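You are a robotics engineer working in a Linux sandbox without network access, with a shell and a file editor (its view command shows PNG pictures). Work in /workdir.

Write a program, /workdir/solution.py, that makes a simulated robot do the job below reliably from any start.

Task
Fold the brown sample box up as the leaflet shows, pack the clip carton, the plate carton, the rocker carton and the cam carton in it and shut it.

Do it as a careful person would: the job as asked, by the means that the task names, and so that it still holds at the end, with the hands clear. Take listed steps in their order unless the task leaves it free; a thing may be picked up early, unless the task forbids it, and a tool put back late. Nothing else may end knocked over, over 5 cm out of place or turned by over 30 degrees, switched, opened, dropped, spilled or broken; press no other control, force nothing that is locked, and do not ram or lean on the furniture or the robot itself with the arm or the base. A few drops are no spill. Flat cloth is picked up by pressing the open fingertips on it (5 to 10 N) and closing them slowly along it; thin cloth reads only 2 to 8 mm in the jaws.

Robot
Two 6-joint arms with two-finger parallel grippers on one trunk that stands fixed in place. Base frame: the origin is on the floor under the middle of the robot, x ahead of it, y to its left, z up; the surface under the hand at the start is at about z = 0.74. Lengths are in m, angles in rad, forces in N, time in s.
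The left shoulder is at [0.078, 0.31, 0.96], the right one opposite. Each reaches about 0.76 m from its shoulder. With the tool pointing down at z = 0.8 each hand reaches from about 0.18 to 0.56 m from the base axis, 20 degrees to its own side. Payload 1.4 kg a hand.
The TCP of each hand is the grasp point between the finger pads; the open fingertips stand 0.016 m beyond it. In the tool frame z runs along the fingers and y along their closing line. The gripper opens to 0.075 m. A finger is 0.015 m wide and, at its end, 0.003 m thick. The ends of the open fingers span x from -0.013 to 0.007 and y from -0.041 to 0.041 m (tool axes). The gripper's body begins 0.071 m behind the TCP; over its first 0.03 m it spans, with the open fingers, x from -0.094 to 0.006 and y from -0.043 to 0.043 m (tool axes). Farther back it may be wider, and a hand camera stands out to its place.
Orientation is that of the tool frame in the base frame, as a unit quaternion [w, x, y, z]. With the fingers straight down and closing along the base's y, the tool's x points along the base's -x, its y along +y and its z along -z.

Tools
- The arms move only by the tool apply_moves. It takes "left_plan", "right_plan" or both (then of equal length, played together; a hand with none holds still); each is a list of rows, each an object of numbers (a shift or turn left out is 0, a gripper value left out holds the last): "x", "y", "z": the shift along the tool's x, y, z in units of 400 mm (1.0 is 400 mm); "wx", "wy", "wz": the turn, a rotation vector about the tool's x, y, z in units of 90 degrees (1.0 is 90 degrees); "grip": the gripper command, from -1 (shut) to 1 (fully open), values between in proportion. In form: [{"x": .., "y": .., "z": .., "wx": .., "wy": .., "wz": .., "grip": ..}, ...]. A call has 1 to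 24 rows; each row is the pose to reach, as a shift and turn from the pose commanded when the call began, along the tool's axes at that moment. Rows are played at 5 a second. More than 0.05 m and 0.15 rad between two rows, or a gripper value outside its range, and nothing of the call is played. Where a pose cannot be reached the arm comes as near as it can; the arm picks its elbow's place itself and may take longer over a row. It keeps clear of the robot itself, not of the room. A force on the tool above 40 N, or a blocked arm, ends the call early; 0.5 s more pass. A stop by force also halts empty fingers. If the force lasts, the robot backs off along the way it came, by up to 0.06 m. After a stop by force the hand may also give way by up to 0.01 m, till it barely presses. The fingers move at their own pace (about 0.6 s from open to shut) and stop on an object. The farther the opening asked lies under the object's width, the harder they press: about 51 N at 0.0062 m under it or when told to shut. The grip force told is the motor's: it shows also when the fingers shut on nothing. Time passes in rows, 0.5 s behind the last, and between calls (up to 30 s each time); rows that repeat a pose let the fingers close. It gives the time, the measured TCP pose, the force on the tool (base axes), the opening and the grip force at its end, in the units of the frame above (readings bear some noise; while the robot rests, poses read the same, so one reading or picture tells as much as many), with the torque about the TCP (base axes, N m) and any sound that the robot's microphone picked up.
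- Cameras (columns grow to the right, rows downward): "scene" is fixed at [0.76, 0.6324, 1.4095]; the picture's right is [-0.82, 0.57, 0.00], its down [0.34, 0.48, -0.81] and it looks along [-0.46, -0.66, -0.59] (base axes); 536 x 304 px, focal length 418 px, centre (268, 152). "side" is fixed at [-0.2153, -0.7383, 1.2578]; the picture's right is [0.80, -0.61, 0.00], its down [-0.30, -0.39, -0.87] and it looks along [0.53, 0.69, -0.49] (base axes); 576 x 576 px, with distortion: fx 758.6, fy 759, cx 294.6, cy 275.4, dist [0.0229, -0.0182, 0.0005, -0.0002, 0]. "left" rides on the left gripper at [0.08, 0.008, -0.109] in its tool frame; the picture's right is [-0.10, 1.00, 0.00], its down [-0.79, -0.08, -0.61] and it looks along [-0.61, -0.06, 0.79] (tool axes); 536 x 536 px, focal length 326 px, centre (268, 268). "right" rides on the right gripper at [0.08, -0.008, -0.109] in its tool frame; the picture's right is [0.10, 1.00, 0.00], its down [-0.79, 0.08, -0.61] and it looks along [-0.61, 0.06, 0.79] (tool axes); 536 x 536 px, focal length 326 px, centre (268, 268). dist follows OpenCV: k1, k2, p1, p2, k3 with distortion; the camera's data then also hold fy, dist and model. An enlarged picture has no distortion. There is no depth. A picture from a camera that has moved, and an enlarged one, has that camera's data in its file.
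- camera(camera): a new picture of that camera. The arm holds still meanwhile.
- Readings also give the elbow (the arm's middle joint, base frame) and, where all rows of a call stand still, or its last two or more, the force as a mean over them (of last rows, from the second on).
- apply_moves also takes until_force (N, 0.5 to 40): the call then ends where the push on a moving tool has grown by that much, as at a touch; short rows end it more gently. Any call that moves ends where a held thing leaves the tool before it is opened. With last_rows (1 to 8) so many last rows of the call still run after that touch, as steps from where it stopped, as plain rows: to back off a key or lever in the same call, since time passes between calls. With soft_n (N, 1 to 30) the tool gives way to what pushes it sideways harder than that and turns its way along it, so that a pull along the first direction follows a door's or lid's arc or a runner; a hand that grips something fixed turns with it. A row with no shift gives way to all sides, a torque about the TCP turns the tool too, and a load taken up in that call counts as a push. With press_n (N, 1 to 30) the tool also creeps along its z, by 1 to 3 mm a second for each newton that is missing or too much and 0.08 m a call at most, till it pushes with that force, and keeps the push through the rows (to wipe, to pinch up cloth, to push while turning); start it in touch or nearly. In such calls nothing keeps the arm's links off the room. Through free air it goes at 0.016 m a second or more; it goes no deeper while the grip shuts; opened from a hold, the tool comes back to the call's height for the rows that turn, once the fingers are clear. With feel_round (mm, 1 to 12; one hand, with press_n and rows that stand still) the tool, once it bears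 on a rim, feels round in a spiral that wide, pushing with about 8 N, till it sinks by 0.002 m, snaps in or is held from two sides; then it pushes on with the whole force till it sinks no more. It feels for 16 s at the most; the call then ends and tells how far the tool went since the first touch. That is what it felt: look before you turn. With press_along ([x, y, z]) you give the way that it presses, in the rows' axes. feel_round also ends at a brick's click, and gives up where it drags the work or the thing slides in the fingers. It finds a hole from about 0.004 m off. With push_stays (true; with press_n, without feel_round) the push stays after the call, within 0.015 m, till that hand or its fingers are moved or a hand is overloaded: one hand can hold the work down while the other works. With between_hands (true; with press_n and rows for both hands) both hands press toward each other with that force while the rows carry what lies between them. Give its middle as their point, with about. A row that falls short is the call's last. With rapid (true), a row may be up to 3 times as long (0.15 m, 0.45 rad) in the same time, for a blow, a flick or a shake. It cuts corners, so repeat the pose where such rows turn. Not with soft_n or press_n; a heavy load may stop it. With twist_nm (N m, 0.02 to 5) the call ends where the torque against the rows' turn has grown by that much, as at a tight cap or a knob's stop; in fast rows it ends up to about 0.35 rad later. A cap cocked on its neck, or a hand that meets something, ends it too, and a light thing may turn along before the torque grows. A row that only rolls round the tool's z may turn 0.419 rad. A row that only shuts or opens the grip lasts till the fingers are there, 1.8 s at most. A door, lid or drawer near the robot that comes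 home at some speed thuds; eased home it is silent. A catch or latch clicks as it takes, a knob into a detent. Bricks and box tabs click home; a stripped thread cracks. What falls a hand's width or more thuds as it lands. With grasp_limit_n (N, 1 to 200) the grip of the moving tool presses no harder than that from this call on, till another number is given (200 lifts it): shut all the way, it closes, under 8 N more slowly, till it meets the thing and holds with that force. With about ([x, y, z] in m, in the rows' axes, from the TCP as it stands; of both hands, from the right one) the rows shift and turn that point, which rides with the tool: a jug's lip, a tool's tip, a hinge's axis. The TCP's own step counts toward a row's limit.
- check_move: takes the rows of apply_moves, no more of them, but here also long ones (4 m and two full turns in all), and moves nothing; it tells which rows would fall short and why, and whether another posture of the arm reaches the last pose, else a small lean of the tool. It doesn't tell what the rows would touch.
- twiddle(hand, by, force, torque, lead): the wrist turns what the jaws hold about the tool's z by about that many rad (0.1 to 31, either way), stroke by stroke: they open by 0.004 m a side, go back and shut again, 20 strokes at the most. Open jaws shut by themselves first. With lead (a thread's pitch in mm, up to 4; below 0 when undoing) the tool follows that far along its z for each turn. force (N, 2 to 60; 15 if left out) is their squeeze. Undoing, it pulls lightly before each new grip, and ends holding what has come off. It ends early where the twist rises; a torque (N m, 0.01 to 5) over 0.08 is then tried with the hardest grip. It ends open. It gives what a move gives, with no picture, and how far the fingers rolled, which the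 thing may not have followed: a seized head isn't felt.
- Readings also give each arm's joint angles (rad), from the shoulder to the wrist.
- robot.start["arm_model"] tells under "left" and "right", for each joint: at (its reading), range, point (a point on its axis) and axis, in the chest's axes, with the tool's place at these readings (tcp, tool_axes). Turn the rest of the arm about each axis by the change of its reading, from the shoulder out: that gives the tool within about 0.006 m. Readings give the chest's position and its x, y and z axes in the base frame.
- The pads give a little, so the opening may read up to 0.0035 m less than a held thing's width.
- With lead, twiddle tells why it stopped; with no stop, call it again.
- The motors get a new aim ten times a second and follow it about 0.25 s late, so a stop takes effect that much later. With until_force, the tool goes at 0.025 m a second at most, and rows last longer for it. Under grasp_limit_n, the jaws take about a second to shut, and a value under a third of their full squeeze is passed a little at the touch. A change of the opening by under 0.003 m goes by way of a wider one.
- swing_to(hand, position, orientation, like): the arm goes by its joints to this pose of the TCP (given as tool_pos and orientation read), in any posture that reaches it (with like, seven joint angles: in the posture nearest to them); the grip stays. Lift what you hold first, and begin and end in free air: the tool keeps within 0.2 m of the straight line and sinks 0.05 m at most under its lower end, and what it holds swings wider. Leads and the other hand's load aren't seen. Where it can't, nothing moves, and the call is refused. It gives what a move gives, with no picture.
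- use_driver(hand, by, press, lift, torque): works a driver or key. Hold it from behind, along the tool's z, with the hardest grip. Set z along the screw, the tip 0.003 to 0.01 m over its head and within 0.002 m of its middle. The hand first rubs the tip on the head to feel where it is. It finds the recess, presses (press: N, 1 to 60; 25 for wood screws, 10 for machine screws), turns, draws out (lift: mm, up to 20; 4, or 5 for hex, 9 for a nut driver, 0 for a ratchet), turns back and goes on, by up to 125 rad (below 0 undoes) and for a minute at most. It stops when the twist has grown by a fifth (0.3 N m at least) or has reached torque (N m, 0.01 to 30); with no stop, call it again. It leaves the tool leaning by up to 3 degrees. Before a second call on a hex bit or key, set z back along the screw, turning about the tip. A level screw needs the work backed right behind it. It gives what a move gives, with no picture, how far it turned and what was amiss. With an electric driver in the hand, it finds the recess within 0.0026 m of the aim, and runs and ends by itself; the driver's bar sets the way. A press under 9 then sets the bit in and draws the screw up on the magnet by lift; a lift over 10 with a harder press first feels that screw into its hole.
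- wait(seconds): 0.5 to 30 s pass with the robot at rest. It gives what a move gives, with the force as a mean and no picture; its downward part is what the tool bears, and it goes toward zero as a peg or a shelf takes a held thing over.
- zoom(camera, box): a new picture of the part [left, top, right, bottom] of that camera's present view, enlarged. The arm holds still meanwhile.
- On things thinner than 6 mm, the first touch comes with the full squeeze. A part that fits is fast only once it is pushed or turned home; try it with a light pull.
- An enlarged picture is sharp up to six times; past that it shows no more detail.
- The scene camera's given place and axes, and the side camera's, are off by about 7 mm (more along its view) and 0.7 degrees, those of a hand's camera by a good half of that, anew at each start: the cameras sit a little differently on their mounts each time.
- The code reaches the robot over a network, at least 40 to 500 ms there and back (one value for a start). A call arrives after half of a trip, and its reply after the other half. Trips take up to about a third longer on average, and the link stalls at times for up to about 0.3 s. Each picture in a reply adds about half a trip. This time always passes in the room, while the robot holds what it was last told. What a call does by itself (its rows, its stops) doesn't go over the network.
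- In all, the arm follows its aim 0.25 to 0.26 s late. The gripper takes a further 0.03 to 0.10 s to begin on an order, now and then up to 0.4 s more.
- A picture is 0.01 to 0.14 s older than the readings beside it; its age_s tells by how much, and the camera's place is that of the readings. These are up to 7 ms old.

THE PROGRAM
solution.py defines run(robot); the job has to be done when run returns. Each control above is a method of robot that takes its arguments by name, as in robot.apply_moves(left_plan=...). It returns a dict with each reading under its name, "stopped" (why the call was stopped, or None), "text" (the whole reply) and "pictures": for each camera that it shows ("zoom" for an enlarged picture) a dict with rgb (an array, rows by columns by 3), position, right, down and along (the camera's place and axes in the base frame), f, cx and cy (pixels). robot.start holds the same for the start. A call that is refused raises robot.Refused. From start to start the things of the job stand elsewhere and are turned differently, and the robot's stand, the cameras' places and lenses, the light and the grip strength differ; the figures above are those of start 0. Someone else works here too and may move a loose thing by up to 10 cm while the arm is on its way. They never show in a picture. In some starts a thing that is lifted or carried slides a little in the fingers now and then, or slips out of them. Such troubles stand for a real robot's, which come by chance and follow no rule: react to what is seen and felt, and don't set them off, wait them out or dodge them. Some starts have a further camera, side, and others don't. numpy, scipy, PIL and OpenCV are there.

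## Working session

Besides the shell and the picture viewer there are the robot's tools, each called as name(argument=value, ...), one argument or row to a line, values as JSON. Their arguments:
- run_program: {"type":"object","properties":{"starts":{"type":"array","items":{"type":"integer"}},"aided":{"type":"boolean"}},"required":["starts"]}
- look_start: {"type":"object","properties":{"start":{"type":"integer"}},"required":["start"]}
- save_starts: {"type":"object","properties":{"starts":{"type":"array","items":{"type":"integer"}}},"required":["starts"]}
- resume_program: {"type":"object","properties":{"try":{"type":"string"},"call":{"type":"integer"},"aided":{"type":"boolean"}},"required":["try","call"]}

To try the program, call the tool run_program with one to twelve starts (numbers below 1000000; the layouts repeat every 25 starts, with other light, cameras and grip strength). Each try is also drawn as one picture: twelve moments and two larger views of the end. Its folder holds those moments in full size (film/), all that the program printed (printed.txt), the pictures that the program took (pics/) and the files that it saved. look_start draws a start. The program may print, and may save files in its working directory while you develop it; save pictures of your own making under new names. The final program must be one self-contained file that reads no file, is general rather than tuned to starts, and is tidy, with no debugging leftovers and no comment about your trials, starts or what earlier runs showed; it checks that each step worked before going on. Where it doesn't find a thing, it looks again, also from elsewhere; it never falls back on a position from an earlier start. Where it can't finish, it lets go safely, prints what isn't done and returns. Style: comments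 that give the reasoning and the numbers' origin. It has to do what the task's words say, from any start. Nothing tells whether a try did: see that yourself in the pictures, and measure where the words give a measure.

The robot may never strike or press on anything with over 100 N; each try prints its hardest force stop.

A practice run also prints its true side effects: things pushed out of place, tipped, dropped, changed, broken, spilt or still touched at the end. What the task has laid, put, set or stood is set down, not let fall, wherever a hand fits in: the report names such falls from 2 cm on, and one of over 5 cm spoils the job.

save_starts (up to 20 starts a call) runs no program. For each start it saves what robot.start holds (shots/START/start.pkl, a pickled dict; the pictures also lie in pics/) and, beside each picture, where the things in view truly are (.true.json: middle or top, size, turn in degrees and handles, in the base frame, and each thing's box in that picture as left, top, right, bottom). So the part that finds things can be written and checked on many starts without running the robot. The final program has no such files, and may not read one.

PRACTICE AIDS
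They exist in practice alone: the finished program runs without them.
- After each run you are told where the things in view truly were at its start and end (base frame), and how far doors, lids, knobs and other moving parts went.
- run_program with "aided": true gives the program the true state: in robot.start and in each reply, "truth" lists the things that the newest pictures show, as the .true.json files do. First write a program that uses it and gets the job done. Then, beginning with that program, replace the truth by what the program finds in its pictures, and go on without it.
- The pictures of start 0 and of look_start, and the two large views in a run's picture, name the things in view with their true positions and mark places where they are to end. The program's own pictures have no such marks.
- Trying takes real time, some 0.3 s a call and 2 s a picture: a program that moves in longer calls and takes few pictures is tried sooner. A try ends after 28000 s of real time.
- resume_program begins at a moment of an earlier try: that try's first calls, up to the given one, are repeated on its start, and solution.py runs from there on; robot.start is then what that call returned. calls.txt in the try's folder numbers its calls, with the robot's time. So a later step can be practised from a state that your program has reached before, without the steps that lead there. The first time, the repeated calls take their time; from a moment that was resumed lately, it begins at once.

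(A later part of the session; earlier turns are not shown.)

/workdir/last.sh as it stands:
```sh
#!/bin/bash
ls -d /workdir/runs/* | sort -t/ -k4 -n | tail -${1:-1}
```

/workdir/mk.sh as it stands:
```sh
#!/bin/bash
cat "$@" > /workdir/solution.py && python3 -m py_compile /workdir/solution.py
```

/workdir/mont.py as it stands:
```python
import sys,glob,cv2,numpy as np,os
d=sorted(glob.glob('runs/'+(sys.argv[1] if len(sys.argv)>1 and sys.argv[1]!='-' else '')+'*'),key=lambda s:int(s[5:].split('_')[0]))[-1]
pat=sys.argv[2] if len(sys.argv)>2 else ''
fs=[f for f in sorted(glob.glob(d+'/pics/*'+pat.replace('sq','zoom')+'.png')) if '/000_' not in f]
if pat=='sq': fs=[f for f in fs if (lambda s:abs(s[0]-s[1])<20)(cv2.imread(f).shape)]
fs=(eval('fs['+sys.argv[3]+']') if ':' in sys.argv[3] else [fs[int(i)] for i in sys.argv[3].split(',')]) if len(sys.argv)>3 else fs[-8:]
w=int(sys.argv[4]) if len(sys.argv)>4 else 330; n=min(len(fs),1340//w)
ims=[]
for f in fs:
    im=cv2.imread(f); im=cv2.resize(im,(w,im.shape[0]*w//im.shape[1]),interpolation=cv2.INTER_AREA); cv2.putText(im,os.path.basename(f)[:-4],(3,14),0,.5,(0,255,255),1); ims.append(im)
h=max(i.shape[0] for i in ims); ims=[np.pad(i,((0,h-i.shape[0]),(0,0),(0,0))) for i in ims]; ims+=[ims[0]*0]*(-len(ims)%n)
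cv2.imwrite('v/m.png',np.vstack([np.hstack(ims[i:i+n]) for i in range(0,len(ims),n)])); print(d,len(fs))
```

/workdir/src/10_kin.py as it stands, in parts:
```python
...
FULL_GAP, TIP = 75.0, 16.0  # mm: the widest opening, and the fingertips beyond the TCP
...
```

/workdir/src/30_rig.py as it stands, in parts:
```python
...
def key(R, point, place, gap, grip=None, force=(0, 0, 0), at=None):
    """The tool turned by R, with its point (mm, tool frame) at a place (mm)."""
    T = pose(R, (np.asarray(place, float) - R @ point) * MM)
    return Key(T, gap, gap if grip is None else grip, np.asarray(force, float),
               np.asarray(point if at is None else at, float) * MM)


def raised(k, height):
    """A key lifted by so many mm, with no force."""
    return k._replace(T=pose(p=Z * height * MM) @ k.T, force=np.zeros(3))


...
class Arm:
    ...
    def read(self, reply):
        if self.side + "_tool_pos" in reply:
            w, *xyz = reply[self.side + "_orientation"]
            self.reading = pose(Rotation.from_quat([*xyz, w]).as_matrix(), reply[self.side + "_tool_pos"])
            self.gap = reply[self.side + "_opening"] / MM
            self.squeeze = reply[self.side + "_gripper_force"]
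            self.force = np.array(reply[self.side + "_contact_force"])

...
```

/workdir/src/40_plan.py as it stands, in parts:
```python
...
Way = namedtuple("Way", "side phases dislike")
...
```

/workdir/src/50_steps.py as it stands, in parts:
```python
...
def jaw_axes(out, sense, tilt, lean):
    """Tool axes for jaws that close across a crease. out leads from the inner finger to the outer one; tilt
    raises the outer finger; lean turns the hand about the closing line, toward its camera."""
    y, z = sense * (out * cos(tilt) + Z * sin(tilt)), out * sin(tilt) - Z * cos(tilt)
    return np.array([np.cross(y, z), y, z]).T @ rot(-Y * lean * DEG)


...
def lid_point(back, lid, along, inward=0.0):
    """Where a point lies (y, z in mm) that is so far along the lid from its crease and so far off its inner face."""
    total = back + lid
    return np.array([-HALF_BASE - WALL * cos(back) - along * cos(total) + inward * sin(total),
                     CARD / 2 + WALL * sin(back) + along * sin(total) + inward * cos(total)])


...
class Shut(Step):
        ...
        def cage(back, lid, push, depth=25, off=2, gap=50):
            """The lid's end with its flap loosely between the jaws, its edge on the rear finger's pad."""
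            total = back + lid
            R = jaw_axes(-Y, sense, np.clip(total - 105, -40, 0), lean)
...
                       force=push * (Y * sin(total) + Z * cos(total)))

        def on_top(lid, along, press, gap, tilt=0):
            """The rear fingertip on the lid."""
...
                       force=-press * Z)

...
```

```bash
cd /workdir && cat src/50_steps.py
```

```text
# ---------------------------------------------------------------- the folding steps

def stays(bent):
    """Where a crease comes to rest after it was bent so far: it gives back the first 14 degrees and 40 % of the rest."""
    return max(0.0, 0.6 * (bent - 14))


def jaw_axes(out, sense, tilt, lean):
    """Tool axes for jaws that close across a crease. out leads from the inner finger to the outer one; tilt
    raises the outer finger; lean turns the hand about the closing line, toward its camera."""
    y, z = sense * (out * cos(tilt) + Z * sin(tilt)), out * sin(tilt) - Z * cos(tilt)
    return np.array([np.cross(y, z), y, z]).T @ rot(-Y * lean * DEG)


class Step:
    """A piece of work on the box: its folds before, those that change, the ways to do it and the help it needs."""

    def __init__(self, name, folds, result, ways, helps=()):
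        self.name, self.folds, self.result, self.ways, self.helps = name, folds, result, ways, helps


class Pinch(Step):
    """Bend a panel at the blank's rim with one hand.

    The inner fingertip pins the blank behind the crease while the outer one presses on the panel's edge.
    Tilting the hand about the inner tip then lifts the edge by friction. From a panel that already stands
    high enough, shutting the jaws goes on to fold it over. A flat panel takes three pinches.
    """

    PRESS = 22  # N; with less the inner tip slides

    def __init__(self, folds, name, wanted):
        panel, angle = PANELS[name], max(0, folds[name])
        crease = PANELS["wall top"].crease if name == "inner wall" else panel.crease
        self.out, self.length, self.angle = panel.out, panel.edge - crease, angle
        self.middle = panel.out * crease + (-205 * Y if "wing" in name else 0)
        self.rise = self.length * sin(angle)
        self.inset = min(31 if angle < 10 else 52, FULL_GAP - 5 - self.length * cos(angle))
        self.tilt = 30 if angle > 10 or self.length > 40 else 27
        # From a lower start the edge meets the rubber pad too squarely to slide along it.
        self.folding = angle > 29 and name != "inner wall"
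        self.bent = self.tilt + self.span(self.tilt)[0]
        if self.folding:
            # Past 135 degrees a side's ears run into the flat walls; a short inset leaves the fingertip no lever.
            self.bent = min(135 if "side" in name else 125 if self.inset < 42 else 178, wanted / 0.6 + 14)
        ways = [self.way(*style) for style in itertools.product(SIDES, (1, -1), (0, 8, 16))]
        super().__init__(name, folds, {name: stays(self.bent)}, ways)

    def span(self, tilt):
        """The angle between panel and closing line, and the opening, while the edge sticks to the finger."""
        steep = math.asin(min(0.9, (self.rise + self.inset * sin(tilt)) / self.length)) / DEG
        steep = max(steep, self.angle)
        return steep, self.length * cos(steep) + self.inset * cos(tilt)

    def way(self, side, sense, lean):
        def at(tilt, gap, press=0, grip=None, pull=0, share=0, height=CARD):
            tip = np.array([7 if lean else 0, -sense * gap / 2, TIP])
            return key(jaw_axes(self.out, sense, tilt, lean), tip, self.middle - self.inset * self.out + height * Z,
                       gap, grip, -press * Z - pull * self.out, tip + share * sense * gap * Y)

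        # At a flat panel the outer tip goes down onto the table, a card's thickness lower, and bears some of the press.
        low, share = (-2.3, 0.12) if self.angle < 10 else (0, 0)
        first, last = self.span(0)[1], self.span(self.tilt)[1]
        phases = {
            "above": [at(low, FULL_GAP, height=70)],
            "near": [at(low, FULL_GAP, height=max(15, self.rise + 10))],
            "press": [at(low, FULL_GAP), at(low, FULL_GAP, 6, share=share), at(low, FULL_GAP, self.PRESS, share=share)],
            "grip": [at(low, gap, self.PRESS, share=share) for gap in np.arange(70, first, -5)]
            + [at(low, first, self.PRESS, first - 10, 3, share)] * 3,
            "lift": [at(tilt, self.span(tilt)[1], self.PRESS, self.span(tilt)[1] - 20, 5 - 5 * tilt / self.tilt)
                     for tilt in np.linspace(low + 5, self.tilt, 6)],
        }
        if self.folding:
            # Once the panel lies flat on the outer finger, that finger's tip goes round the crease with it.
            def beyond(angle, pull):
                radius = self.inset * sin(self.tilt)
                ahead, up = self.inset + radius * cos(angle), radius * sin(angle)
                gap = math.hypot(ahead, up)
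                return at(math.atan2(up, ahead) / DEG, gap, self.PRESS, gap - 2, pull, -0.3 * cos(angle))

            shutting = np.linspace(last - 15, self.inset * cos(self.tilt), 4)
            fold = [at(self.tilt, gap, self.PRESS, gap - 3, 5) for gap in shutting]
            fold += [beyond(angle, 6 * sin(angle)) for angle in np.linspace(90 + self.tilt, self.bent, 5)]
            phases["fold"] = fold + fold[-1:] * 7 + [at(self.tilt, gap, self.PRESS) for gap in (last - 10, last, last + 5)]
        phases["open"] = [at(self.tilt, FULL_GAP, self.PRESS / 2)]
        phases["leave"] = [at(self.tilt, FULL_GAP, height=15), at(10, FULL_GAP, height=75)]
        return Way(side, phases, lean * 4e-4)

    def run(self, hands):
        hands.go("near")
        hands.go("press", 5)
        # A flat edge needs a hard squeeze to stick to the finger; later on that would only shift the blank.
        hands.go("grip", 40, grasp_limit_n=18 if self.angle < 10 else 9)
        hands.go("lift", 40)
        if self.folding:
            hands.go("fold", 40, grasp_limit_n=20)
        hands.go("open", 6)
        hands.go("leave")


class Ear(Step):
    """Turn an ear in while the other hand pins the blank.

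    A creased side is so limp that a push on its ear only tips it. So the jaws first shut on the ear askew,
    which breaks its crease and keeps the side upright. Then the outer finger sweeps it far round.
    """

    ASKEW, SWEPT, HEIGHT = 50, 125, 25

    def __init__(self, folds, name):
        panel = PANELS[name]
        self.along, self.across, self.length = panel.out, PANELS[panel.parent].out, panel.edge - panel.crease
        self.corner = (HALF_BASE + 1) * self.across + panel.crease * self.along + self.HEIGHT * Z
        self.slant = 36 * cos(folds[panel.parent]) * self.across
        self.angle = min(self.ASKEW, max(0, folds[name]))
        ways = [self.way(*style) for style in itertools.product(SIDES, (1, -1), (0, 15, 30))]
        spots = [(0, -150), (0, -210)] if self.along[1] > 0 else [(0, 150), (-40, 150)]
        super().__init__(name, folds, {name: 88}, ways, [Help(pins(spots), None, folds)])

    def ray(self, angle):
        return self.along * cos(angle) - self.across * sin(angle)

    def way(self, side, sense, lean):
        # sense 1 has the fingers' straight edge toward the crease. At the height of the ear's top
        # their edges lie this far from their tip's corner, toward the crease:
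        ray, R = self.ray, facing(bearing(-sense * self.ray(self.ASKEW)), lean)
        edge = 20 * math.tan(lean * DEG) if sense > 0 else 15 + 17 * math.tan((38 - lean) * DEG)
        grasp = self.length - (28 if sense > 0 else 9) + (edge if sense > 0 else 0)

        def at(place, gap, force=(0, 0, 0)):
            return key(R, (7, 0, TIP), self.corner + place, gap, force=force)

        def sweep(angle):
            radius = np.interp(angle, (self.ASKEW, 90), (grasp - edge, self.length - 22))
            finger = radius * ray(angle) + edge * ray(self.ASKEW) - CARD / 2 * ray(angle + 90)
            return at(finger + 35 * ray(self.ASKEW + 90), 70, 1.5 * ray(angle + 90))

        def nip(past, inside, outside, push=0):
            """The fingers astride the side, so far from it, and so far past the ear's crease."""
            place = self.corner + (edge - past) * self.along + (outside - inside) / 2 * self.across
            return key(facing(bearing(-sense * self.along), lean), (7, 0, TIP), place, inside + outside,
                       force=-push * self.along)

        first = at(grasp * ray(self.angle) + self.slant, 56)
        turning = zip(np.linspace(self.angle, self.ASKEW, 6), np.linspace(1, 0, 6), (42, 30, 22, 14, 6, 0))
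        gripping = [at(grasp * ray(angle) + part * self.slant, gap) for angle, part, gap in turning]
        behind, far = nip(-35, 34, 28), self.length - 20
        return Way(side, {
            "above": [raised(first, 55)],
            "down": [first],
            "grip": gripping + gripping[-1:],
            "open": [sweep(self.ASKEW)],
            "sweep": [sweep(angle) for angle in (*np.linspace(self.ASKEW + 10, self.SWEPT, 7), self.SWEPT)],
            "hop": [sweep(90), raised(sweep(55), 5), raised(sweep(55), 40), raised(behind, 40), behind],
            "nip": [nip(0, 34, 28, 1), nip(far - 12, 30, 28, 2), nip(far - 4, 26, 2, 2), nip(far - 4, 24, 2, 2)],
            "shut": [nip(far, 16, 2, 1), nip(far, 10, 2)] + [nip(far, 6, 2)] * 6,
            "leave": [nip(far - 12, 26, 1), nip(-12, 34, 1), nip(-12, 34, 28), raised(nip(-12, 34, 28), 55)],
        }, lean * (3e-4 if sense > 0 else 1e-4))

    def run(self, hands):
        hands.go("down", 15)
        hands.go("grip", grasp_limit_n=15)
        hands.go("open", 6)
        hands.go("sweep")
        hands.go("hop")
        hands.go("nip", 10)
        hands.go("shut")
        hands.go("leave")


class Roll(Step):
    """Raise the front wall, roll the inner wall over the ears and press it home, while the other hand pins the base.

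    The shut fingers get under the inner wall's lifted edge and take it up. Then the jaws open, the
    inner tip pushing the inner wall down while the outer one backs the front wall, and shut on both.
    """

    def __init__(self, folds):
        self.wall = folds["front wall"]
        ways = [self.way(*style) for style in itertools.product(SIDES, (1, -1), (5, 15, 28), (-35, -25), (-40, 0, 40))]
        result = {name: 90 for name in PANELS if "front" in name or "side" in name or name in ("wall top", "inner wall")}
        # The fingertips' long side lies across the wall's top, so that they can't miss it.
        seats = [pressing(side, facing(camera_side, lean, 0), (0, 0, TIP), (x, HALF_BASE - 5, WALL + 4), 30, abs(lean) * 2e-4)
                 for side, camera_side, lean, x in itertools.product(SIDES, (-130, -110, -90, -70, -50, 50, 70, 90, 110, 130),
                                                                     range(-45, 46, 15), (-58, 58))]
        helps = [Help(pins([(0, -30), (0, -15)]), None, folds), Help(seats, ["held"], FLAT)]
        super().__init__("front wall", folds, result, ways, helps)

    def way(self, side, sense, lean, under, x):
        def at(ahead, height, tilt, gap=3, force=(0, 0), grip=None):
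            return key(jaw_axes(Y, sense, tilt, lean), (7, -sense * gap / 2, TIP), (x, HALF_BASE + ahead, height),
                       gap, grip, (0, *force))

        def rising(angle, radius, push):
            return at(radius * cos(angle) + 4 * sin(angle), 2 + radius * sin(angle), under,
                      force=(-push * sin(angle) - cos(angle), push * cos(angle)))

        def rolled(angle, press, short=0, reach=36):
            """The inner tip on the inner wall, which points so far below the level; the outer tip stays put."""
            ahead, height = -4 - reach * cos(angle) - 4 * sin(angle), 54 - (reach + 4) * sin(angle)
            gap = math.hypot(2 - ahead, height - 20)
            return at(ahead, height, math.atan2(20 - height, max(2 - ahead, 25)) / DEG, gap, (0, -press), gap - short)

        return Way(side, {
            "above": [at(108, 70, under)],
            "down": [at(108, 4, under)],
            "raise": [at(87, 4, under)] + [rising(angle, 86 - angle / 7, 2.5) for angle in range(10, 91, 10)],
            "over": [at(-15, 74, under, 30, (-2, -1)), at(-34, 58, under, 50, (0, -4))],
            "tuck": [at(-38, 42, -30, 50, (0, -5))] * 2,
            "close": [rolled(30, 6), rolled(40, 7)],
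            "push": [rolled(50, 8, 3), rolled(60, 8, 4), rolled(60, 8, 4)],
            "shut": [rolled(75, 8, 6), rolled(90, 8, 10), rolled(90, 8, 12), rolled(90, 8, 12)],
            "held": [at(-8.5, 22, 3, 10, (0, -4), 0)] * 2,
            "open": [at(-40, 22, 0, FULL_GAP)],
            "leave": [at(-40, 50, 0, FULL_GAP), at(-20, 100, 0, FULL_GAP)],
        }, abs(lean - 15) * 2e-4 + (under + 35) * 3e-4)

    def run(self, hands):
        hands.go("down")
        hands.go("raise", 10)
        hands.go("over", 8)
        hands.go("tuck", 5)
        hands.go("close", 4, grasp_limit_n=10)
        hands.go("push", 4, grasp_limit_n=25)
        hands.go("shut", 4, grasp_limit_n=200)
        hands.go("held", 4, grasp_limit_n=25)
        hands.press(1)
        hands.go("held", 4, grasp_limit_n=8)
        hands.dismiss("open", "leave")
        hands.go("open", 6)
        hands.go("leave")


def lid_point(back, lid, along, inward=0.0):
    """Where a point lies (y, z in mm) that is so far along the lid from its crease and so far off its inner face."""
    total = back + lid
    return np.array([-HALF_BASE - WALL * cos(back) - along * cos(total) + inward * sin(total),
                     CARD / 2 + WALL * sin(back) + along * sin(total) + inward * cos(total)])


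class LiftLid(Step):
    """Lift the lid by a wing, held so lightly that it swivels between the pads, so that it stays off the table."""

    UP = 68

    def __init__(self, folds):
        self.back = folds["back wall"]
        ways = [self.way(*style) for style in itertools.product(SIDES, (1, -1), (90, -90), (18, 30))]
        helps = [Help(pins([(-30, 15), (30, 15)]), None, {**folds, "back wall": self.UP + 5})]
        super().__init__("back wall", folds, {"back wall": 20}, ways, helps)

    def way(self, side, wing, camera_side, lean):
        def at(angle, gap, pull=0):
            R = facing(camera_side, lean * angle / self.UP, 90)
            return key(R, (0, 0, 8), (wing * 72.3, *lid_point(angle, 0, 95, 22)), gap, gap if gap > 3 else 0,
                       pull * (Z * cos(angle) + Y * sin(angle)))

        return Way(side, {
            "above": [raised(at(self.back, 45), 60)],
            "down": [at(self.back, 45)],
            "grip": [at(self.back, 3)] * 3,
            "lift": [at(angle, 3, 2) for angle in np.linspace(self.back + 5, self.UP, 9)] + [at(self.UP, 3, 2)] * 10,
            "lower": [at(angle, 3) for angle in np.linspace(self.UP - 8, 25, 4)],
            "open": [at(25, 45)],
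            "leave": [raised(at(25, 45), 55)],
        }, lean * 2e-4)

    def run(self, hands):
        hands.go("down")
        hands.go("grip", 6, grasp_limit_n=10)
        hands.go("lift")
        hands.go("lower")
        hands.go("open", 10)
        hands.go("leave")


CARTON = np.array([54.0, 42.0, 20.0])


class Carry(Step):
    """Take a carton from one place to another; both are (x, y, z of its bottom, yaw) in the box frame."""

    def __init__(self, folds, name, source, target):
        self.source, self.target = source, target
        styles = itertools.product(SIDES, (0, 90, 180, 270), (0, 180), (-15, 0, 15, 30, 45))
        super().__init__(name, folds, {}, [self.way(*style) for style in styles])

    def way(self, side, turn, flip, lean):
        width = CARTON[0 if turn % 180 else 1]

        def at(place, yaw, gap, grip=None, press=0):
            R = facing(place[3] + yaw, lean)
            return key(R, (0, 0, TIP - 6), (*place[:2], place[2] + 11), gap, grip, -press * Z)

        take, put = at(self.source, turn, width, 0), at(self.target, turn + flip, width, 0)
        wide, loose = at(self.source, turn, FULL_GAP), at(self.target, turn + flip, width + 7)
        return Way(side, {
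            "above": [raised(wide, 70)],
            "down": [wide],
            "grip": [take] * 3,
            "lift": [raised(take, 80)],
            "over": [raised(put, 80)],
            "lower": [raised(put, 8), at(self.target, turn + flip, width, 0, 2)],
            "open": [loose],
            "leave": [raised(loose, 70)],
        }, abs(lean) * 2e-4 + (0.015 if turn % 180 else 0))

    def run(self, hands):
        hands.go("down", 15)
        hands.go("grip", 6, grasp_limit_n=25)
        hands.go("lift", 15)
        hands.swing("over")
        hands.go("lower", 8)
        hands.go("open")
        hands.go("leave", 15)


class Shut(Step):
    def __init__(self, folds):
        self.back, self.lid = folds["back wall"], folds["lid"]
        ways = [self.way(*style) for style in itertools.product(SIDES, (1, -1), (5, 20), (-35, 0, 35))]
        upright = {**folds, "back wall": 90, "lid": 25}
        super().__init__("lid", folds, {"back wall": 90, "lid": 90}, ways, [Help(pins([(-30, 25), (30, 25)], CARD + CARTON[2], 15), ("above", "down", "raise", "over"), upright)])

    def way(self, side, sense, lean, x):
        def cage(back, lid, push, depth=25, off=2, gap=50):
            """The lid's end with its flap loosely between the jaws, its edge on the rear finger's pad."""
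            total = back + lid
            R = jaw_axes(-Y, sense, np.clip(total - 105, -40, 0), lean)
            return key(R, (0, sense * (gap / 2 - off), TIP - depth), (x, *lid_point(back, lid, 143)), gap,
                       force=push * (Y * sin(total) + Z * cos(total)))

        def on_top(lid, along, press, gap, tilt=0):
            """The rear fingertip on the lid."""
            return key(jaw_axes(-Y, sense, tilt, lean), (7, sense * gap / 2, TIP), (x, *lid_point(90, lid, along, -2)), gap,
                       force=-press * Z)

        return Way(side, {
            "above": [raised(cage(self.back, self.lid, 0, -35, 15, FULL_GAP), 25)],
            "down": [cage(self.back, self.lid, 0, -15, 15, FULL_GAP), cage(self.back, self.lid, 0, 25, 15, FULL_GAP)],
            "raise": [cage(angle, self.lid, 1.3, gap=60) for angle in np.linspace(self.back, 90, 9)],
            "over": [cage(90, 10, 1.8), cage(90, 18, 1.8), on_top(24, 116, 3, 48)],
            "wings": [on_top(*numbers) for numbers in ((30, 115, 3, 46), (40, 113, 3, 44), (50, 110, 3, 42, 3), (60, 110, 3, 40, 6))],
            "flap": [on_top(68, 110, 3, 38, 10), on_top(74, 110, 3, 38, 12), on_top(80, 110, 3, 38, 12)],
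            "home": [on_top(82, 110, 3, 60, 0), on_top(90, 110, 8, 60, -3), on_top(90, 110, 14, 60, -3)],
            "dwell": [on_top(90, 110, 14, 60, -3)] * 24,
            "leave": [on_top(90, 110, 0, 60), raised(on_top(90, 110, 0, 60), 60), raised(on_top(90, 30, 0, 60), 140)],
        }, lean * 2e-4 + abs(x) * 1e-4)

    def run(self, hands):
        for phase in ("down", "raise", "over"):
            hands.go(phase, 15)
        hands.dismiss("wings", "flap", "home", "leave")
        for phase in ("wings", "flap", "home", "dwell"):
            hands.go(phase, 6, grasp_limit_n=6)
        hands.go("leave")
```

```bash
cd /workdir && cat src/70_job.py exp/dev.py exp/aid11.py exp/e12.py exp/e14.py exp/e10.py; cat $(./last.sh)/log.txt; python3 mont.py - zoom
```

```text
# ---------------------------------------------------------------- the job

class Job:
    def __init__(self, robot):
        self.rig = Rig(robot)
        self.arms = self.rig.arms
        self.scene = Scene()
        self.planner = Planner(self.arms, self.scene)

    def swing(self, side, goal):
        route = self.planner.route(side, goal)
        if route is None:
            raise Setback(f"no clear way for the {side} arm")
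        for q in route:
            self.rig.swing(side, q)

    def make_room(self, side, needed):
        """Take an arm aside if it is near these balls of the other one."""
        if between(self.arms[side].balls[None], needed)[0] < 0.04:
            rests = self.planner.rests(side)
            room = np.minimum(between(balls(side, rests, FULL_GAP), needed) - 0.03,
                              self.planner.free_room(side, rests, FULL_GAP))
            self.swing(side, rests[np.minimum(room, 0.03).argmax()])

    def sweep_of(self, side, frame, keys):
        """The balls of an arm on its way to these keys and at them."""
        arm = self.arms[side]
        q = joints_for(side, np.array([arm.pose] + [frame @ k.T for k in keys]))
        return balls(side, np.vstack([np.linspace(q[0], q[1], 5)[1:], q[2:]]), FULL_GAP)

    def approach(self, side, frame, first):
        if first.grip < self.arms[side].grip:
            self.rig.set_grip(side, first.grip)
        self.swing(side, self.arms[side].aim(frame, [first])[0])
        self.rig.set_grip(side, first.grip)

    def let_go(self):
        """After a stop: take the force off, open the jaws and lift the hands clear of the work."""
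        def gently(arm, T, gap):
            with contextlib.suppress(Setback):
                self.rig.play(arm.side, [(T, gap)], 12)

        low = [arm for arm in self.arms.values() if arm.pose[2, 3] < TABLE + 0.1]
        for arm in low:
            gently(arm, arm.reading, arm.grip)
        for arm in sorted(low, key=lambda arm: -arm.gap):
            gap = FULL_GAP if arm.gap > 6 else 12
            gently(arm, arm.command, gap)
            for _ in range(3):
                if arm.pose[2, 3] < TABLE + 0.08:
                    gently(arm, pose(p=Z * (TABLE + 0.11 - arm.pose[2, 3])) @ arm.command, gap)

    def perform(self, step, plan):
        hands, way, box = Hands(self, step, plan), plan.way, self.scene.box
        if plan.helps:
            self.make_room(way.side, self.sweep_of(OTHER[way.side], box, keys_of(plan.helps[0])))
            hands.press(0)
        else:
            self.make_room(OTHER[way.side], self.sweep_of(way.side, box, [k for _, k in outline_of(way)]))
        self.approach(way.side, box, way.phases["above"][0])
        step.run(hands)
        self.scene.folds.update(step.result)
        if hands.pressing:
            self.make_room(way.side, self.sweep_of(OTHER[way.side], box, keys_of(hands.pressing)[:1]))
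            hands.let_up()


class Hands:
    """Both hands at work on one step."""

    def __init__(self, job, step, plan):
        self.job, self.rig, self.step, self.plan, self.frame = job, job.rig, step, plan, job.scene.box
        self.arm, self.pressing = job.arms[plan.way.side], None

    def go(self, phase, pace=25, **options):
        self.rig.go(self.arm.side, self.frame, self.plan.way.phases[phase], pace, **options)
        self.job.trace(self.step, self.plan.way, phase)

    def swing(self, phase):
        self.job.swing(self.arm.side, self.arm.aim(self.frame, self.plan.way.phases[phase])[-1])

    def press(self, which):
        self.let_up()
        self.pressing = way = self.plan.helps[which]
        above, down = keys_of(way)
        self.job.approach(way.side, self.frame, above)
        self.rig.go(way.side, self.frame, [raised(down, 10)])
        self.rig.go(way.side, self.frame, [raised(down, 0), down._replace(force=down.force / 4), down], 6)

    def let_up(self):
        way, self.pressing = self.pressing, None
        if way:
            above, down = keys_of(way)
            self.rig.go(way.side, self.frame, [raised(down, 0), raised(down, 10), above], 15)

    def dismiss(self, *phases):
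        """The helping hand lets go and gets out of the way of these phases."""
        self.let_up()
        keys = [k for phase, k in outline_of(self.plan.way) if phase in phases]
        self.job.make_room(OTHER[self.arm.side], self.job.sweep_of(self.arm.side, self.frame, keys))


import pickle,time
TXT=open('texts.txt','w'); LOG=open('log.txt','w')
np.set_printoptions(precision=3,suppress=True,linewidth=200)
def log(*a):
    print(' '.join(map(str,a)).replace("'",'').replace('right ','R').replace('left ','L').replace('np.float64',''),file=LOG); LOG.flush()
TRUTH={}; SHOTS=[]; NOW=[0]
_call=Rig.call
def take(r):
    NOW[0]=r.get('time',NOW[0])
    for t in r.get('truth',[]): TRUTH[t['name'].replace('brown sample box','').strip()]=dict(t,t=NOW[0])
def call(self,name,**a):
    r=_call(self,name,**a); take(r)
    print(name,r['text'],file=TXT,flush=True)
    for l in r['text'].split('\n'):
        if not l.startswith(('left_','right_','time','chest','taken','left joints','right joints','stops so')) and 'times; it has' not in l: log('  NOTE',l[:200])
    if r.get('pictures'): SHOTS.append(dict(cam=a['camera'],pic=r['pictures'].get(a['camera']) or r['pictures']['zoom'],zoom=name=='zoom',r={k:v for k,v in r.items() if k!='pictures'},read={h:(x.reading,x.gap) for h,x in self.arms.items()},truth=dict(TRUTH),t=NOW[0]))
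    return r
Rig.call=call
def angles(): return {k:v['now'] for k,v in TRUTH.items() if 'now' in v and v['t']==NOW[0]}
def true_box():
    b=TRUTH['']; return on_table(*b['centre'][:2],b['yaw']-180)
SEEN={}
def changes():
    d={k:round(v) for k,v in angles().items() if abs(v-SEEN.get(k,0))>1.5}; SEEN.update(d); return d
FIXED={}
def zoom(job,cam,at=(0,0,30),size=0.35):
    if cam not in FIXED: FIXED[cam]=job.rig.call('camera',camera=cam)['pictures'][cam]
    c=FIXED[cam]; p=apply(job.scene.box,np.array(at)*MM)
    d=np.array([c['right'],c['down'],c['along']])@(p-c['position']); u,v=c['cx']+c['f']*d[0]/d[2],c['cy']+c['f']*d[1]/d[2]
    H,W=c['rgb'].shape[:2]; b=min(H/2,c['f']*size/2/d[2]); a=b*W/H
    u=np.clip(u,a,W-a); v=np.clip(v,b,H-b)
    job.rig.call('zoom',camera=cam,box=[int(u-a),int(v-b),int(u+a),int(v+b)])
FILM={}
def trace(self,step,way,phase):
    arm=self.arms[way.side]; k=way.phases[phase][-1]; Bi=inv(self.scene.box)
    if phase in FILM: zoom(self,*FILM[phase])
    b=TRUTH.get(''); box='' if b is None or b['t']!=NOW[0] else f"box {(apply(Bi,b['centre'])/MM).round()} {wrap(b['yaw']-180-bearing(self.scene.box[:,0])):.0f} {b['tilt']}"
    if phase not in QUIET: log(f'   {phase}: err',((apply(Bi@arm.pose,k.at)-apply(k.T,k.at))/MM).round(),f'gap {arm.gap:.0f}/{k.gap:.0f} sq {arm.squeeze:.0f} F',(Bi[:3,:3]@arm.force).round(),box,changes())
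QUIET={'near','press','grip','open','down'}
Job.trace=trace
def describe(w):
    if w is None: return ''
    R=keys_of(w)[1].T[:3,:3]; return f'{w.side} cam {bearing(R[:,0]):.0f} lean {math.acos(-R[2,2]*.99999)/DEG:.0f}>{bearing(-R[:,2]):.0f} x{keys_of(w)[1].T[0,3]/MM:.0f}'
_perform=Job.perform
def perform(self,step,plan):
    log(f'{NOW[0]:.0f}s {type(step).__name__} {step.name} room {plan.room/MM:.0f}',describe(plan.way),'|',*map(describe,plan.helps)); return _perform(self,step,plan)
Job.perform=perform
def why(job,step,box=None,n=5):
    P=job.planner; box=job.scene.box if box is None else box; rows=[]
    for w in step.ways:
        o=outline_of(w); ks=[k for _,k in o]; r,c=P.key_room(w.side,box,ks); i=r.argmin()
        q=job.arms[w.side].aim(box,ks); jr=ROOM_PER_RAD*joint_room(q)
        d=(box_distance(apply(inv(box),c[:,BEHIND_FINGERS]),step.folds)-RADII[BEHIND_FINGERS]).min()
        rows.append((min(r[i],d),f'{describe(w)}: {o[i][0]} {r[i]/MM:.0f} joint {jr.min()/MM:.0f} box {d/MM:.0f} q{q[i].round(1)}'))
    for r in sorted(rows,reverse=True)[:n]: log(' why',r[1])
    for h in step.helps: log(' why helps',[len(P.rate(h.ways,s,box,box,h.folds,False)) for s in SIDES])
    p=P.plan(step,box); log(' why best',round(p.room/MM),describe(p.way),*map(describe,p.helps))
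CAL={}
CAL['right']=np.array([[-0.00667, 0.00341, 0.00741, -0.03146, -0.0174, -0.00304], [0.00431, 0.00395, -0.0009, 0.00081, -0.00256, 1e-05], [-0.0, 0.00093, 0.00176, 0.01045, 0.02442, 0.01477], [-0.00533, -0.02322, -0.00143, 0.0182, -0.00344, -0.00181]])
CAL['left']=np.array([[-0.00205, 0.00605, -0.00735, -0.0382, 0.00592, 0.00877], [0.00263, -0.00604, 0.00625, 0.00097, 0.00325, -0.00866], [-0.0, 0.00048, 0.00011, 0.00603, 0.00978, 0.03429], [0.00192, -0.01548, -0.00291, 0.00386, 0.00479, -0.00152]])

class Scene:
    def __init__(s): s.box=on_table(.35,-.13,0); s.folds=dict(FLAT); s.foot=np.array([0.53,0,TABLE]); s.n=X
    def leaflet_distance(s,p): return np.maximum.reduce([(p-s.foot)@(-s.n*cos(35)+Z*sin(35)),p[...,2]-1.01,p[...,1]+0.05])
def tlook(job):
    zoom(job,'side',(0,-90,30),0.55); a=angles()
    if len(a)<14: zoom(job,'scene',(0,-40,30),0.4); a.update(angles())
    job.scene.box=true_box(); job.scene.folds.update(a); log('  look',job.scene.box[:2,3],round(bearing(job.scene.box[:,0])),len(a),changes())
def do(job,step):
    t=time.time(); plan=job.planner.plan(step,job.scene.box)
    if plan.room<0.0: why(job,step); raise Setback('no plan for '+step.name)
    try: job.perform(step,plan)
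    except Setback as e: log('SETBACK',NOW[0],str(e)[:60]); job.let_go()
    tlook(job)
def run(robot):
    take(robot.start); job=Job(robot)
    for h in SIDES: job.arms[h].errors=CAL[h][[0,2,3,1]]
    try: tlook(job); main(job)
    except Setback as e: log('SETBACK',e)
    finally: pickle.dump(SHOTS,open('shots.pkl','wb'))
def main(job):
    f=job.scene.folds; f.update({n:90 for n in PANELS if n not in('lid','base','back wall')})
    QUIET.clear()
    for p in ('flap','dwell','leave'): FILM[p]=('scene',(0,0,50),0.2)
    do(job,Shut(dict(f)))
def main(job):
    f=job.scene.folds; f.update({n:90 for n in PANELS if n not in('lid','base','back wall')})
    do(job,Pinch(dict(f),'lid flap',110))
    do(job,LiftLid(dict(f)))
    C={'cam':(.393,.101,-72),'rocker':(.296,.133,-175),'clip':(.424,.205,-6),'plate':(.568,.138,155)}
    QUIET.update(['leave'])
    for (n,c),t in zip(C.items(),((-30,-32),(30,-32),(30,22),(-30,22))):
        T=inv(job.scene.box)@on_table(*c); do(job,Carry(dict(f),n,(*T[:3,3]/MM,bearing(T[:,0])),(*t,3,0)))
    QUIET.clear()
    for p in ('down','over','wings','flap','home','dwell','leave'): FILM[p]=('side',(0,-20,70),0.3)
    do(job,Shut(dict(f)))
def main(job):
    f=job.scene.folds
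    QUIET.update(['hop','sweep'])
    for n in ('left side',):
        for i in range(4):
            if f[n]<86:
                s=Pinch(dict(f),n,98); do(job,s)
                if s.passes: break
    for n in ('left back ear','right back ear','left front ear','right front ear'): do(job,Ear(dict(f),n))
    for i in range(5):
        g=dict(f); g['inner wall']+=g['wall top']; s=Pinch(g,'inner wall',70); do(job,s)
        if s.folding: break
    QUIET.clear()
    for p in ('raise','over','tuck','close','push','shut','leave'): FILM[p]=('side',(0,76,40),0.25)
    do(job,Raise(dict(f)))
    do(job,Roll(dict(f)))
  look [ 0.375 -0.12 ] -3 12 {wall top: 77, Rside: 88, inner wall: 102, front wall: 90, Rback ear: 90, Lside: 88, lid flap: 96, Lback ear: 85, back wall: 23, Rlid wing: 86, Lfront ear: 90}
768s Shut lid room 28 Rcam 167 lean 44>-120 x-11 | Lcam 180 lean 32>90 x30
   down: err [ 1. -2.  2.] gap 75/75 sq 0 F [ 0. -1.  1.] box [0. 0. 1.] 0 0 {Llid wing: 85}
   raise: err [-0.  2. -0.] gap 60/60 sq 0 F [-0.  0.  0.] box [0. 0. 1.] 0 0 {Lback ear: 89, back wall: 85, lid: 9}
   over: err [ 0. -4. -1.] gap 49/48 sq 0 F [ 1. -1.  0.] box [0. 0. 1.] 0 0 {back wall: 91, lid: 21}
   wings: err [ -0. -16.  19.] gap 52/40 sq 13 F [-0.  2. 11.] box [-1.  4.  1.] 0 0 {lid flap: 91, lid: 40}
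   flap: err [ 1. -1. 11.] gap 70/38 sq 10 F [-3. -1.  6.] box [0. 0. 1.] 0 0 {lid flap: 43, back wall: 85, lid: 75, Llid wing: 87}
   home: err [-2. -2. -5.] gap 61/60 sq 0 F [0. 0. 9.] box [ 0. -1.  1.] 0 0 {lid flap: -58, back wall: 87, Rlid wing: 88, lid: 94}
   dwell: err [-3. -2. -6.] gap 61/60 sq 0 F [1. 0. 9.] box [ 0. -1.  1.] 0 0 {lid flap: -61}
   leave: err [-1.  1. -3.] gap 61/60 sq 0 F [-2. -1. -2.] box [ 0. -1.  1.] 0 0 {Rback ear: 88, lid flap: -9, Lback ear: 87, back wall: 54, lid: 59, Llid wing: 85}
  look [ 0.375 -0.121] -3 11 {}
runs/048_start11 8
```

View /workdir/v/m.png

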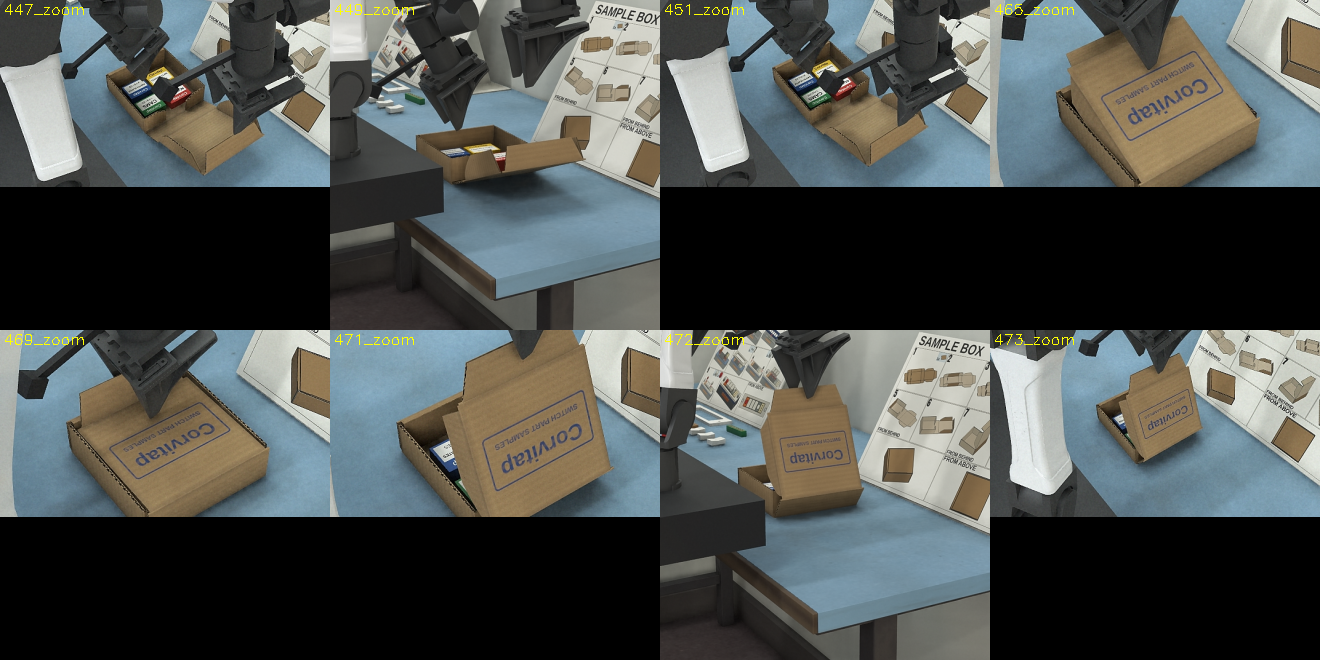

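```bash
cd /workdir && python3 - <<'E'
import re
s=open('src/50_steps.py').read()
a=s.index('        def on_top(lid'); b=s.index('        }, lean * 2e-4 + abs(x) * 1e-4)')
s=s[:a]+'''        def on_top(lid, along, press, gap, tilt=0, back=90):
            """The rear fingertip on the lid."""
            return key(jaw_axes(-Y, sense, tilt, lean), (7, sense * gap / 2, TIP),
                       (x, *lid_point(back, lid + 90 - back, along, -2)), gap, force=-press * Z)

        return Way(side, {
            "above": [raised(cage(self.back, self.lid, 0, -35, 15, FULL_GAP), 25)],
            "down": [cage(self.back, self.lid, 0, -15, 15, FULL_GAP), cage(self.back, self.lid, 0, 25, 15, FULL_GAP)],
            "raise": [cage(angle, self.lid, 1.3, gap=60) for angle in np.linspace(self.back, 90, 9)],
            "over": [cage(90, 10, 1.8, gap=60), cage(90, 18, 1.8, gap=66), on_top(24, 116, 2, 72)],
            "wings": [on_top(*numbers) for numbers in ((30, 114, 2, 72), (40, 110, 2, 72), (50, 106, 2, 72, 5), (62, 104, 2, 72, 10))],
            "hook": [on_top(64, 104, 2, 55, 10, 85), on_top(66, 104, 2, 45, 10, 80)],
            "flap": [on_top(72, 104, 2, 43, 10, 78), on_top(77, 104, 2, 42, 10, 78), on_top(82, 104, 3, 42, 6, 80)],
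            "home": [on_top(83, 104, 3, 60, 0, 85), on_top(90, 106, 8, 60, -3), on_top(90, 106, 14, 60, -3)],
            "dwell": [on_top(90, 106, 14, 60, -3)] * 24,
            "leave": [on_top(90, 110, 0, 60), raised(on_top(90, 110, 0, 60), 60), raised(on_top(90, 30, 0, 60), 140)],
'''+s[b:]
s=s.replace('for phase in ("wings", "flap", "home", "dwell"):','for phase in ("wings", "hook", "flap", "home", "dwell"):')
open('src/50_steps.py','w').write(s)
E
sed -i "s/('flap','dwell','leave')/('hook','flap','dwell','leave')/" exp/e12.py; ./mk.sh src/*.py exp/dev.py exp/aid11.py exp/e12.py
```

```text
(no output)
```

resume_program(
  try="047_start11",
  call=392,
  aided=true,
)

```text
start 11: the program ran to its end; ended at 814 s after 27 calls; force stops 0; side effects: none; picture: runs/049_start11/film.png
truly, at the start (base frame, m): brown sample box middle [0.326, -0.135, 0.741], turned 179.0 degrees; clip carton middle [0.424, 0.205, 0.75], turned -6.0 degrees; brown sample box inside top [0.326, -0.136, 0.743], turned 179.0 degrees; plate carton middle [0.568, 0.138, 0.75], turned 155.0 degrees; rocker carton middle [0.296, 0.133, 0.75], turned -175.0 degrees; cam carton middle [0.393, 0.101, 0.75], turned -72.0 degrees; brown sample box right front ear middle [0.228, -0.032, 0.741], turned to -0.0 degrees (shut 90.0, open 0.0); rocker middle [0.405, 0.303, 0.747], turned -84.0 degrees; brown sample box front wall middle [0.327, -0.035, 0.741], turned to -0.0 degrees (shut 90.0, open 0.0); brown sample box wall top middle [0.328, -0.01, 0.741], turned to -0.0 degrees (shut 90.0, open 0.0); dimmer knob middle [0.33, 0.35, 0.747], turned -90.0 degrees; brown sample box right side middle [0.227, -0.134, 0.741], turned to 0.0 degrees (shut 90.0, open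 0.0); brown sample box inner wall middle [0.328, 0.016, 0.741], turned to 0.0 degrees (shut 90.0, open 0.0); rocker middle [0.405, 0.359, 0.747], turned -94.0 degrees; lamp lens middle [0.33, 0.41, 0.746], turned -90.0 degrees; rocker middle [0.405, 0.415, 0.747], turned -87.0 degrees
truly, at the end (base frame, m): brown sample box middle [0.375, -0.114, 0.741], turned 175.0 degrees; clip carton middle [0.403, -0.093, 0.753], turned -5.0 degrees; brown sample box inside top [0.374, -0.115, 0.743], turned 175.0 degrees; plate carton middle [0.344, -0.088, 0.753], turned 175.0 degrees; rocker carton middle [0.401, -0.153, 0.753], turned 174.0 degrees; cam carton middle [0.336, -0.143, 0.753], turned 175.0 degrees; brown sample box lid flap middle [0.37, -0.162, 0.908], turned to 95.1 degrees (shut 90.0, open 0.0); brown sample box right lid wing middle [0.296, -0.174, 0.844], turned to 86.9 degrees (shut 90.0, open 0.0); brown sample box lid middle [0.367, -0.198, 0.846], turned to 53.8 degrees (shut 90.0, open 0.0); brown sample box left lid wing middle [0.441, -0.188, 0.844], turned to 85.2 degrees (shut 90.0, open 0.0); brown sample box right side middle [0.298, -0.107, 0.764], turned to 89.1 degrees (shut 90.0, open 0.0); brown sample box right back ear middle [0.317, -0.183, 0.764], turned to 88.3 degrees (shut 90.0, open 0.0); brown sample box wall top middle [0.381, -0.041, 0.787], turned to 77.3 degrees (shut 90.0, open 0.0); brown sample box back wall middle [0.366, -0.204, 0.759], turned to 52.0 degrees (shut 90.0, open 0.0); brown sample box inner wall middle [0.381, -0.044, 0.766], turned to 101.6 degrees (shut 90.0, open 0.0); brown sample box right front ear middle [0.333, -0.036, 0.764], turned to 89.6 degrees (shut 90.0, open 0.0)
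truly, parts that move: brown sample box right front ear turns from 90 (shut) to 0 (open) degrees: -0 at the start, -0 to 89.6 on the way, 89.6 at the end; brown sample box front wall turns from 90 (shut) to 0 (open) degrees: -0 at the start, -0 to 89.5 on the way, 89.5 at the end; brown sample box wall top turns from 90 (shut) to 0 (open) degrees: -0 at the start, -0 to 77.3 on the way, 77.3 at the end; brown sample box right side turns from 90 (shut) to 0 (open) degrees: 0 at the start, 0 to 89.1 on the way, 89.1 at the end; brown sample box inner wall turns from 90 (shut) to 0 (open) degrees: 0 at the start, 0 to 101.6 on the way, 101.6 at the end; brown sample box right back ear turns from 90 (shut) to 0 (open) degrees: 90 at the start, 88.3 to 90.1 on the way, 88.3 at the end; brown sample box left side turns from 90 (shut) to 0 (open) degrees: 88.5 at the start, 88.5 to 88.5 on the way, 88.5 at the end; brown sample box lid flap turns from 90 (shut) to 0 (open) degrees: 95.5 at the start, 95.1 to 122.1 on the way, 95.1 at the end
```

```bash
cd /workdir && cat $(./last.sh)/log.txt; python3 mont.py - zoom
```

```text
  look [ 0.375 -0.12 ] -3 11 {wall top: 77, Rside: 88, Rfront ear: 90, inner wall: 102, front wall: 90, Rback ear: 90, Lside: 88, lid flap: 96, Lback ear: 85, back wall: 23, Lfront ear: 90}
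768s Shut lid room 18 Rcam 167 lean 44>-120 x-46 | Lcam 180 lean 32>90 x30
   down: err [ 1. -3.  2.] gap 75/75 sq 0 F [-0. -0.  0.] box [0. 0. 1.] 0 0 {Rlid wing: 86}
   raise: err [-0.  1. -1.] gap 60/60 sq 0 F [-2. -3.  1.] box [0. 0. 1.] 0 0 {Lback ear: 89, lid: 9}
   over: err [-0. -6. -1.] gap 72/72 sq 0 F [-3. -4. -0.] box [0. 0. 1.] 0 0 {lid: 20, Llid wing: 85}
   wings: err [-2. -4. -2.] gap 72/72 sq 0 F [-1. -2.  0.] box [0. 0. 1.] 0 0 {lid: 60}
   hook: err [-1.  3. -2.] gap 53/45 sq 0 F [3. 3. 1.] box [-0.  4.  1.] -1 0 {lid flap: 110, lid: 63}
   flap: err [-1. -3. 14.] gap 45/42 sq 8 F [-0.  4.  9.] box [-0.  5.  1.] -2 0 {lid flap: 121, lid: 77, Llid wing: 87}
   home: err [ -3. -11.  -2.] gap 60/60 sq 0 F [ 1.  0. 13.] box [-0.  5.  1.] -2 0 {lid flap: 95, lid: 90}
   dwell: err [ -4. -10.  -2.] gap 60/60 sq 0 F [-0. -3. 12.] box [-1.  5.  1.] -2 0 {}
   leave: err [-0. -0. -4.] gap 60/60 sq 0 F [-0. -0. -1.] box [-0.  6.  1.] -2 0 {Rback ear: 88, back wall: 52, lid: 54, Llid wing: 85}
  look [ 0.375 -0.114] -5 10 {}
runs/049_start11 8
```

View /workdir/v/m.png

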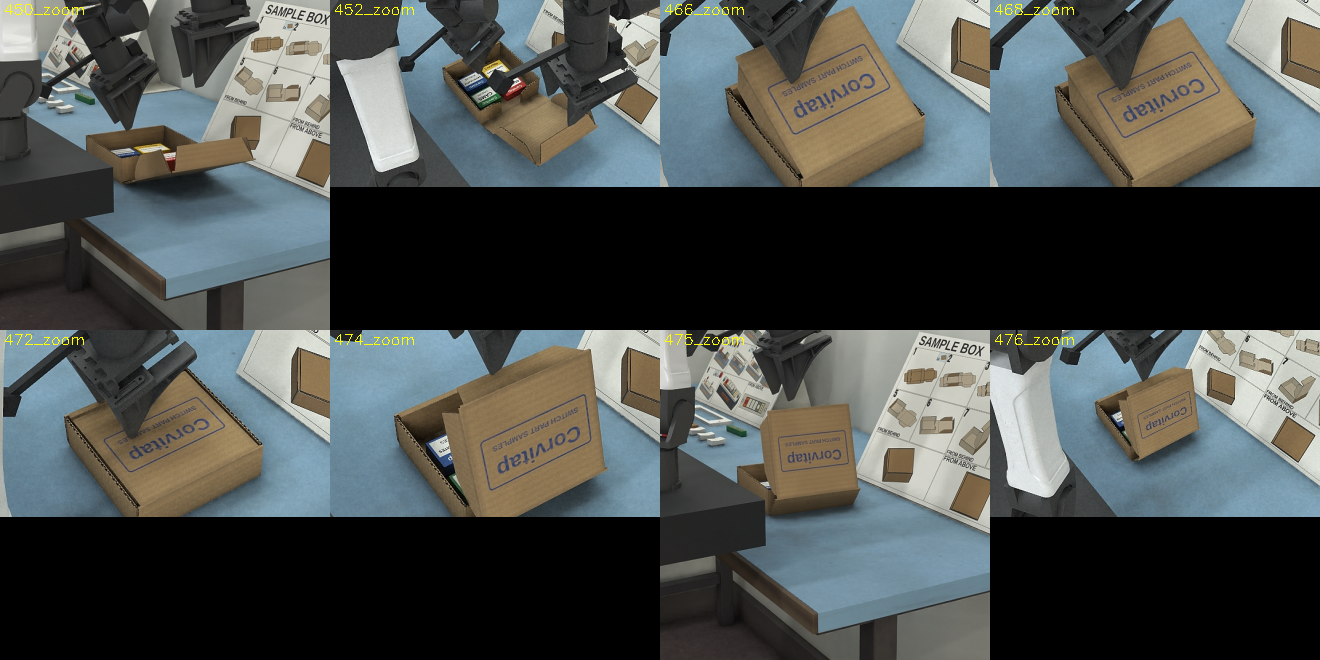

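```bash
cd /workdir && grep -E "Pinch|look|SETB" runs/042_start11/log.txt | head -40; tail -42 runs/042_start11/calls.txt | cut -c1-60 | tr '\n' ';'
```

```text
  look [ 0.377 -0.135] -1 10 {wall top: 78, Rfront ear: 90, inner wall: 101, front wall: 90, Lside: 89, Rside: 89, Lback ear: 84, Rback ear: 90, Lfront ear: 90}
429s Pinch Rlid wing room 15 Rcam 90 lean 2>-180 x-79 |
SETBACK 445.1 stopped in row 1 (Rhand): the force on the tool passed 
  look [ 0.378 -0.135] -1 10 {Rlid wing: 25}
449s Pinch Rlid wing room 19 Rcam 90 lean 0>-180 x-73 |
  look [ 0.384 -0.13 ] 4 10 {}
469s Pinch Rlid wing room 28 Rcam 90 lean 0>-180 x-69 |
  look [ 0.384 -0.13 ] 4 10 {}
488s Pinch Rlid wing room 31 Rcam 90 lean 0>-180 x-58 |
  look [ 0.384 -0.13 ] 4 10 {}
508s Pinch Llid wing room 10 Rcam -90 lean 2>-0 x79 |
  look [ 0.382 -0.128] 3 9 {}
524s Pinch Llid wing room 20 Rcam 90 lean 0>-180 x74 |
  look [ 0.375 -0.124] -3 9 {}
545s Pinch Llid wing room 12 Rcam 90 lean 0>-180 x69 |
  look [ 0.375 -0.124] -3 9 {}
565s Pinch Llid wing room 10 Rcam 90 lean 0>-180 x58 |
  look [ 0.374 -0.123] -3 9 {}
585s Pinch lid flap room 28 Rcam 180 lean 2>-90 x0 |
  look [ 0.374 -0.121] -3 10 {}
597s Pinch lid flap room 28 Rcam 180 lean 8>-180 x5 |
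  look [ 0.374 -0.12 ] -3 10 {}
615s Pinch lid flap room 32 Rcam 180 lean 8>-180 x5 |
  look [ 0.374 -0.12 ] -3 10 {}
  look [ 0.374 -0.121] -3 11 {}
  look [ 0.374 -0.121] -3 11 {}
317 633.6 s zoom;318 639.2 s apply_moves;319 640.7 s swing_to;320 642.1 s apply_moves;321 647.5 s apply_moves;322 650.6 s apply_moves;323 652.5 s swing_to;324 654.2 s apply_moves;325 658.6 s apply_moves;326 661.1 s apply_moves;327 661.2 s zoom;328 663.0 s apply_moves;329 665.1 s apply_moves;330 666.3 s apply_moves;331 666.5 s zoom;332 670.4 s apply_moves;333 670.6 s zoom;334 670.8 s zoom;335 672.3 s swing_to;336 673.4 s apply_moves;337 676.4 s apply_moves;338 680.0 s apply_moves;339 681.3 s swing_to;340 682.5 s swing_to;341 684.0 s apply_moves;342 688.4 s apply_moves;343 688.6 s zoom;344 690.5 s apply_moves;345 690.7 s zoom;346 693.0 s apply_moves;347 694.4 s swing_to;348 697.9 s apply_moves;349 698.0 s zoom;350 700.4 s apply_moves;351 700.5 s zoom;352 703.6 s apply_moves;353 709.1 s apply_moves;354 709.2 s zoom;355 712.0 s apply_moves;356 712.1 s zoom;357 712.3 s zoom;358 712.6 s zoom;
```

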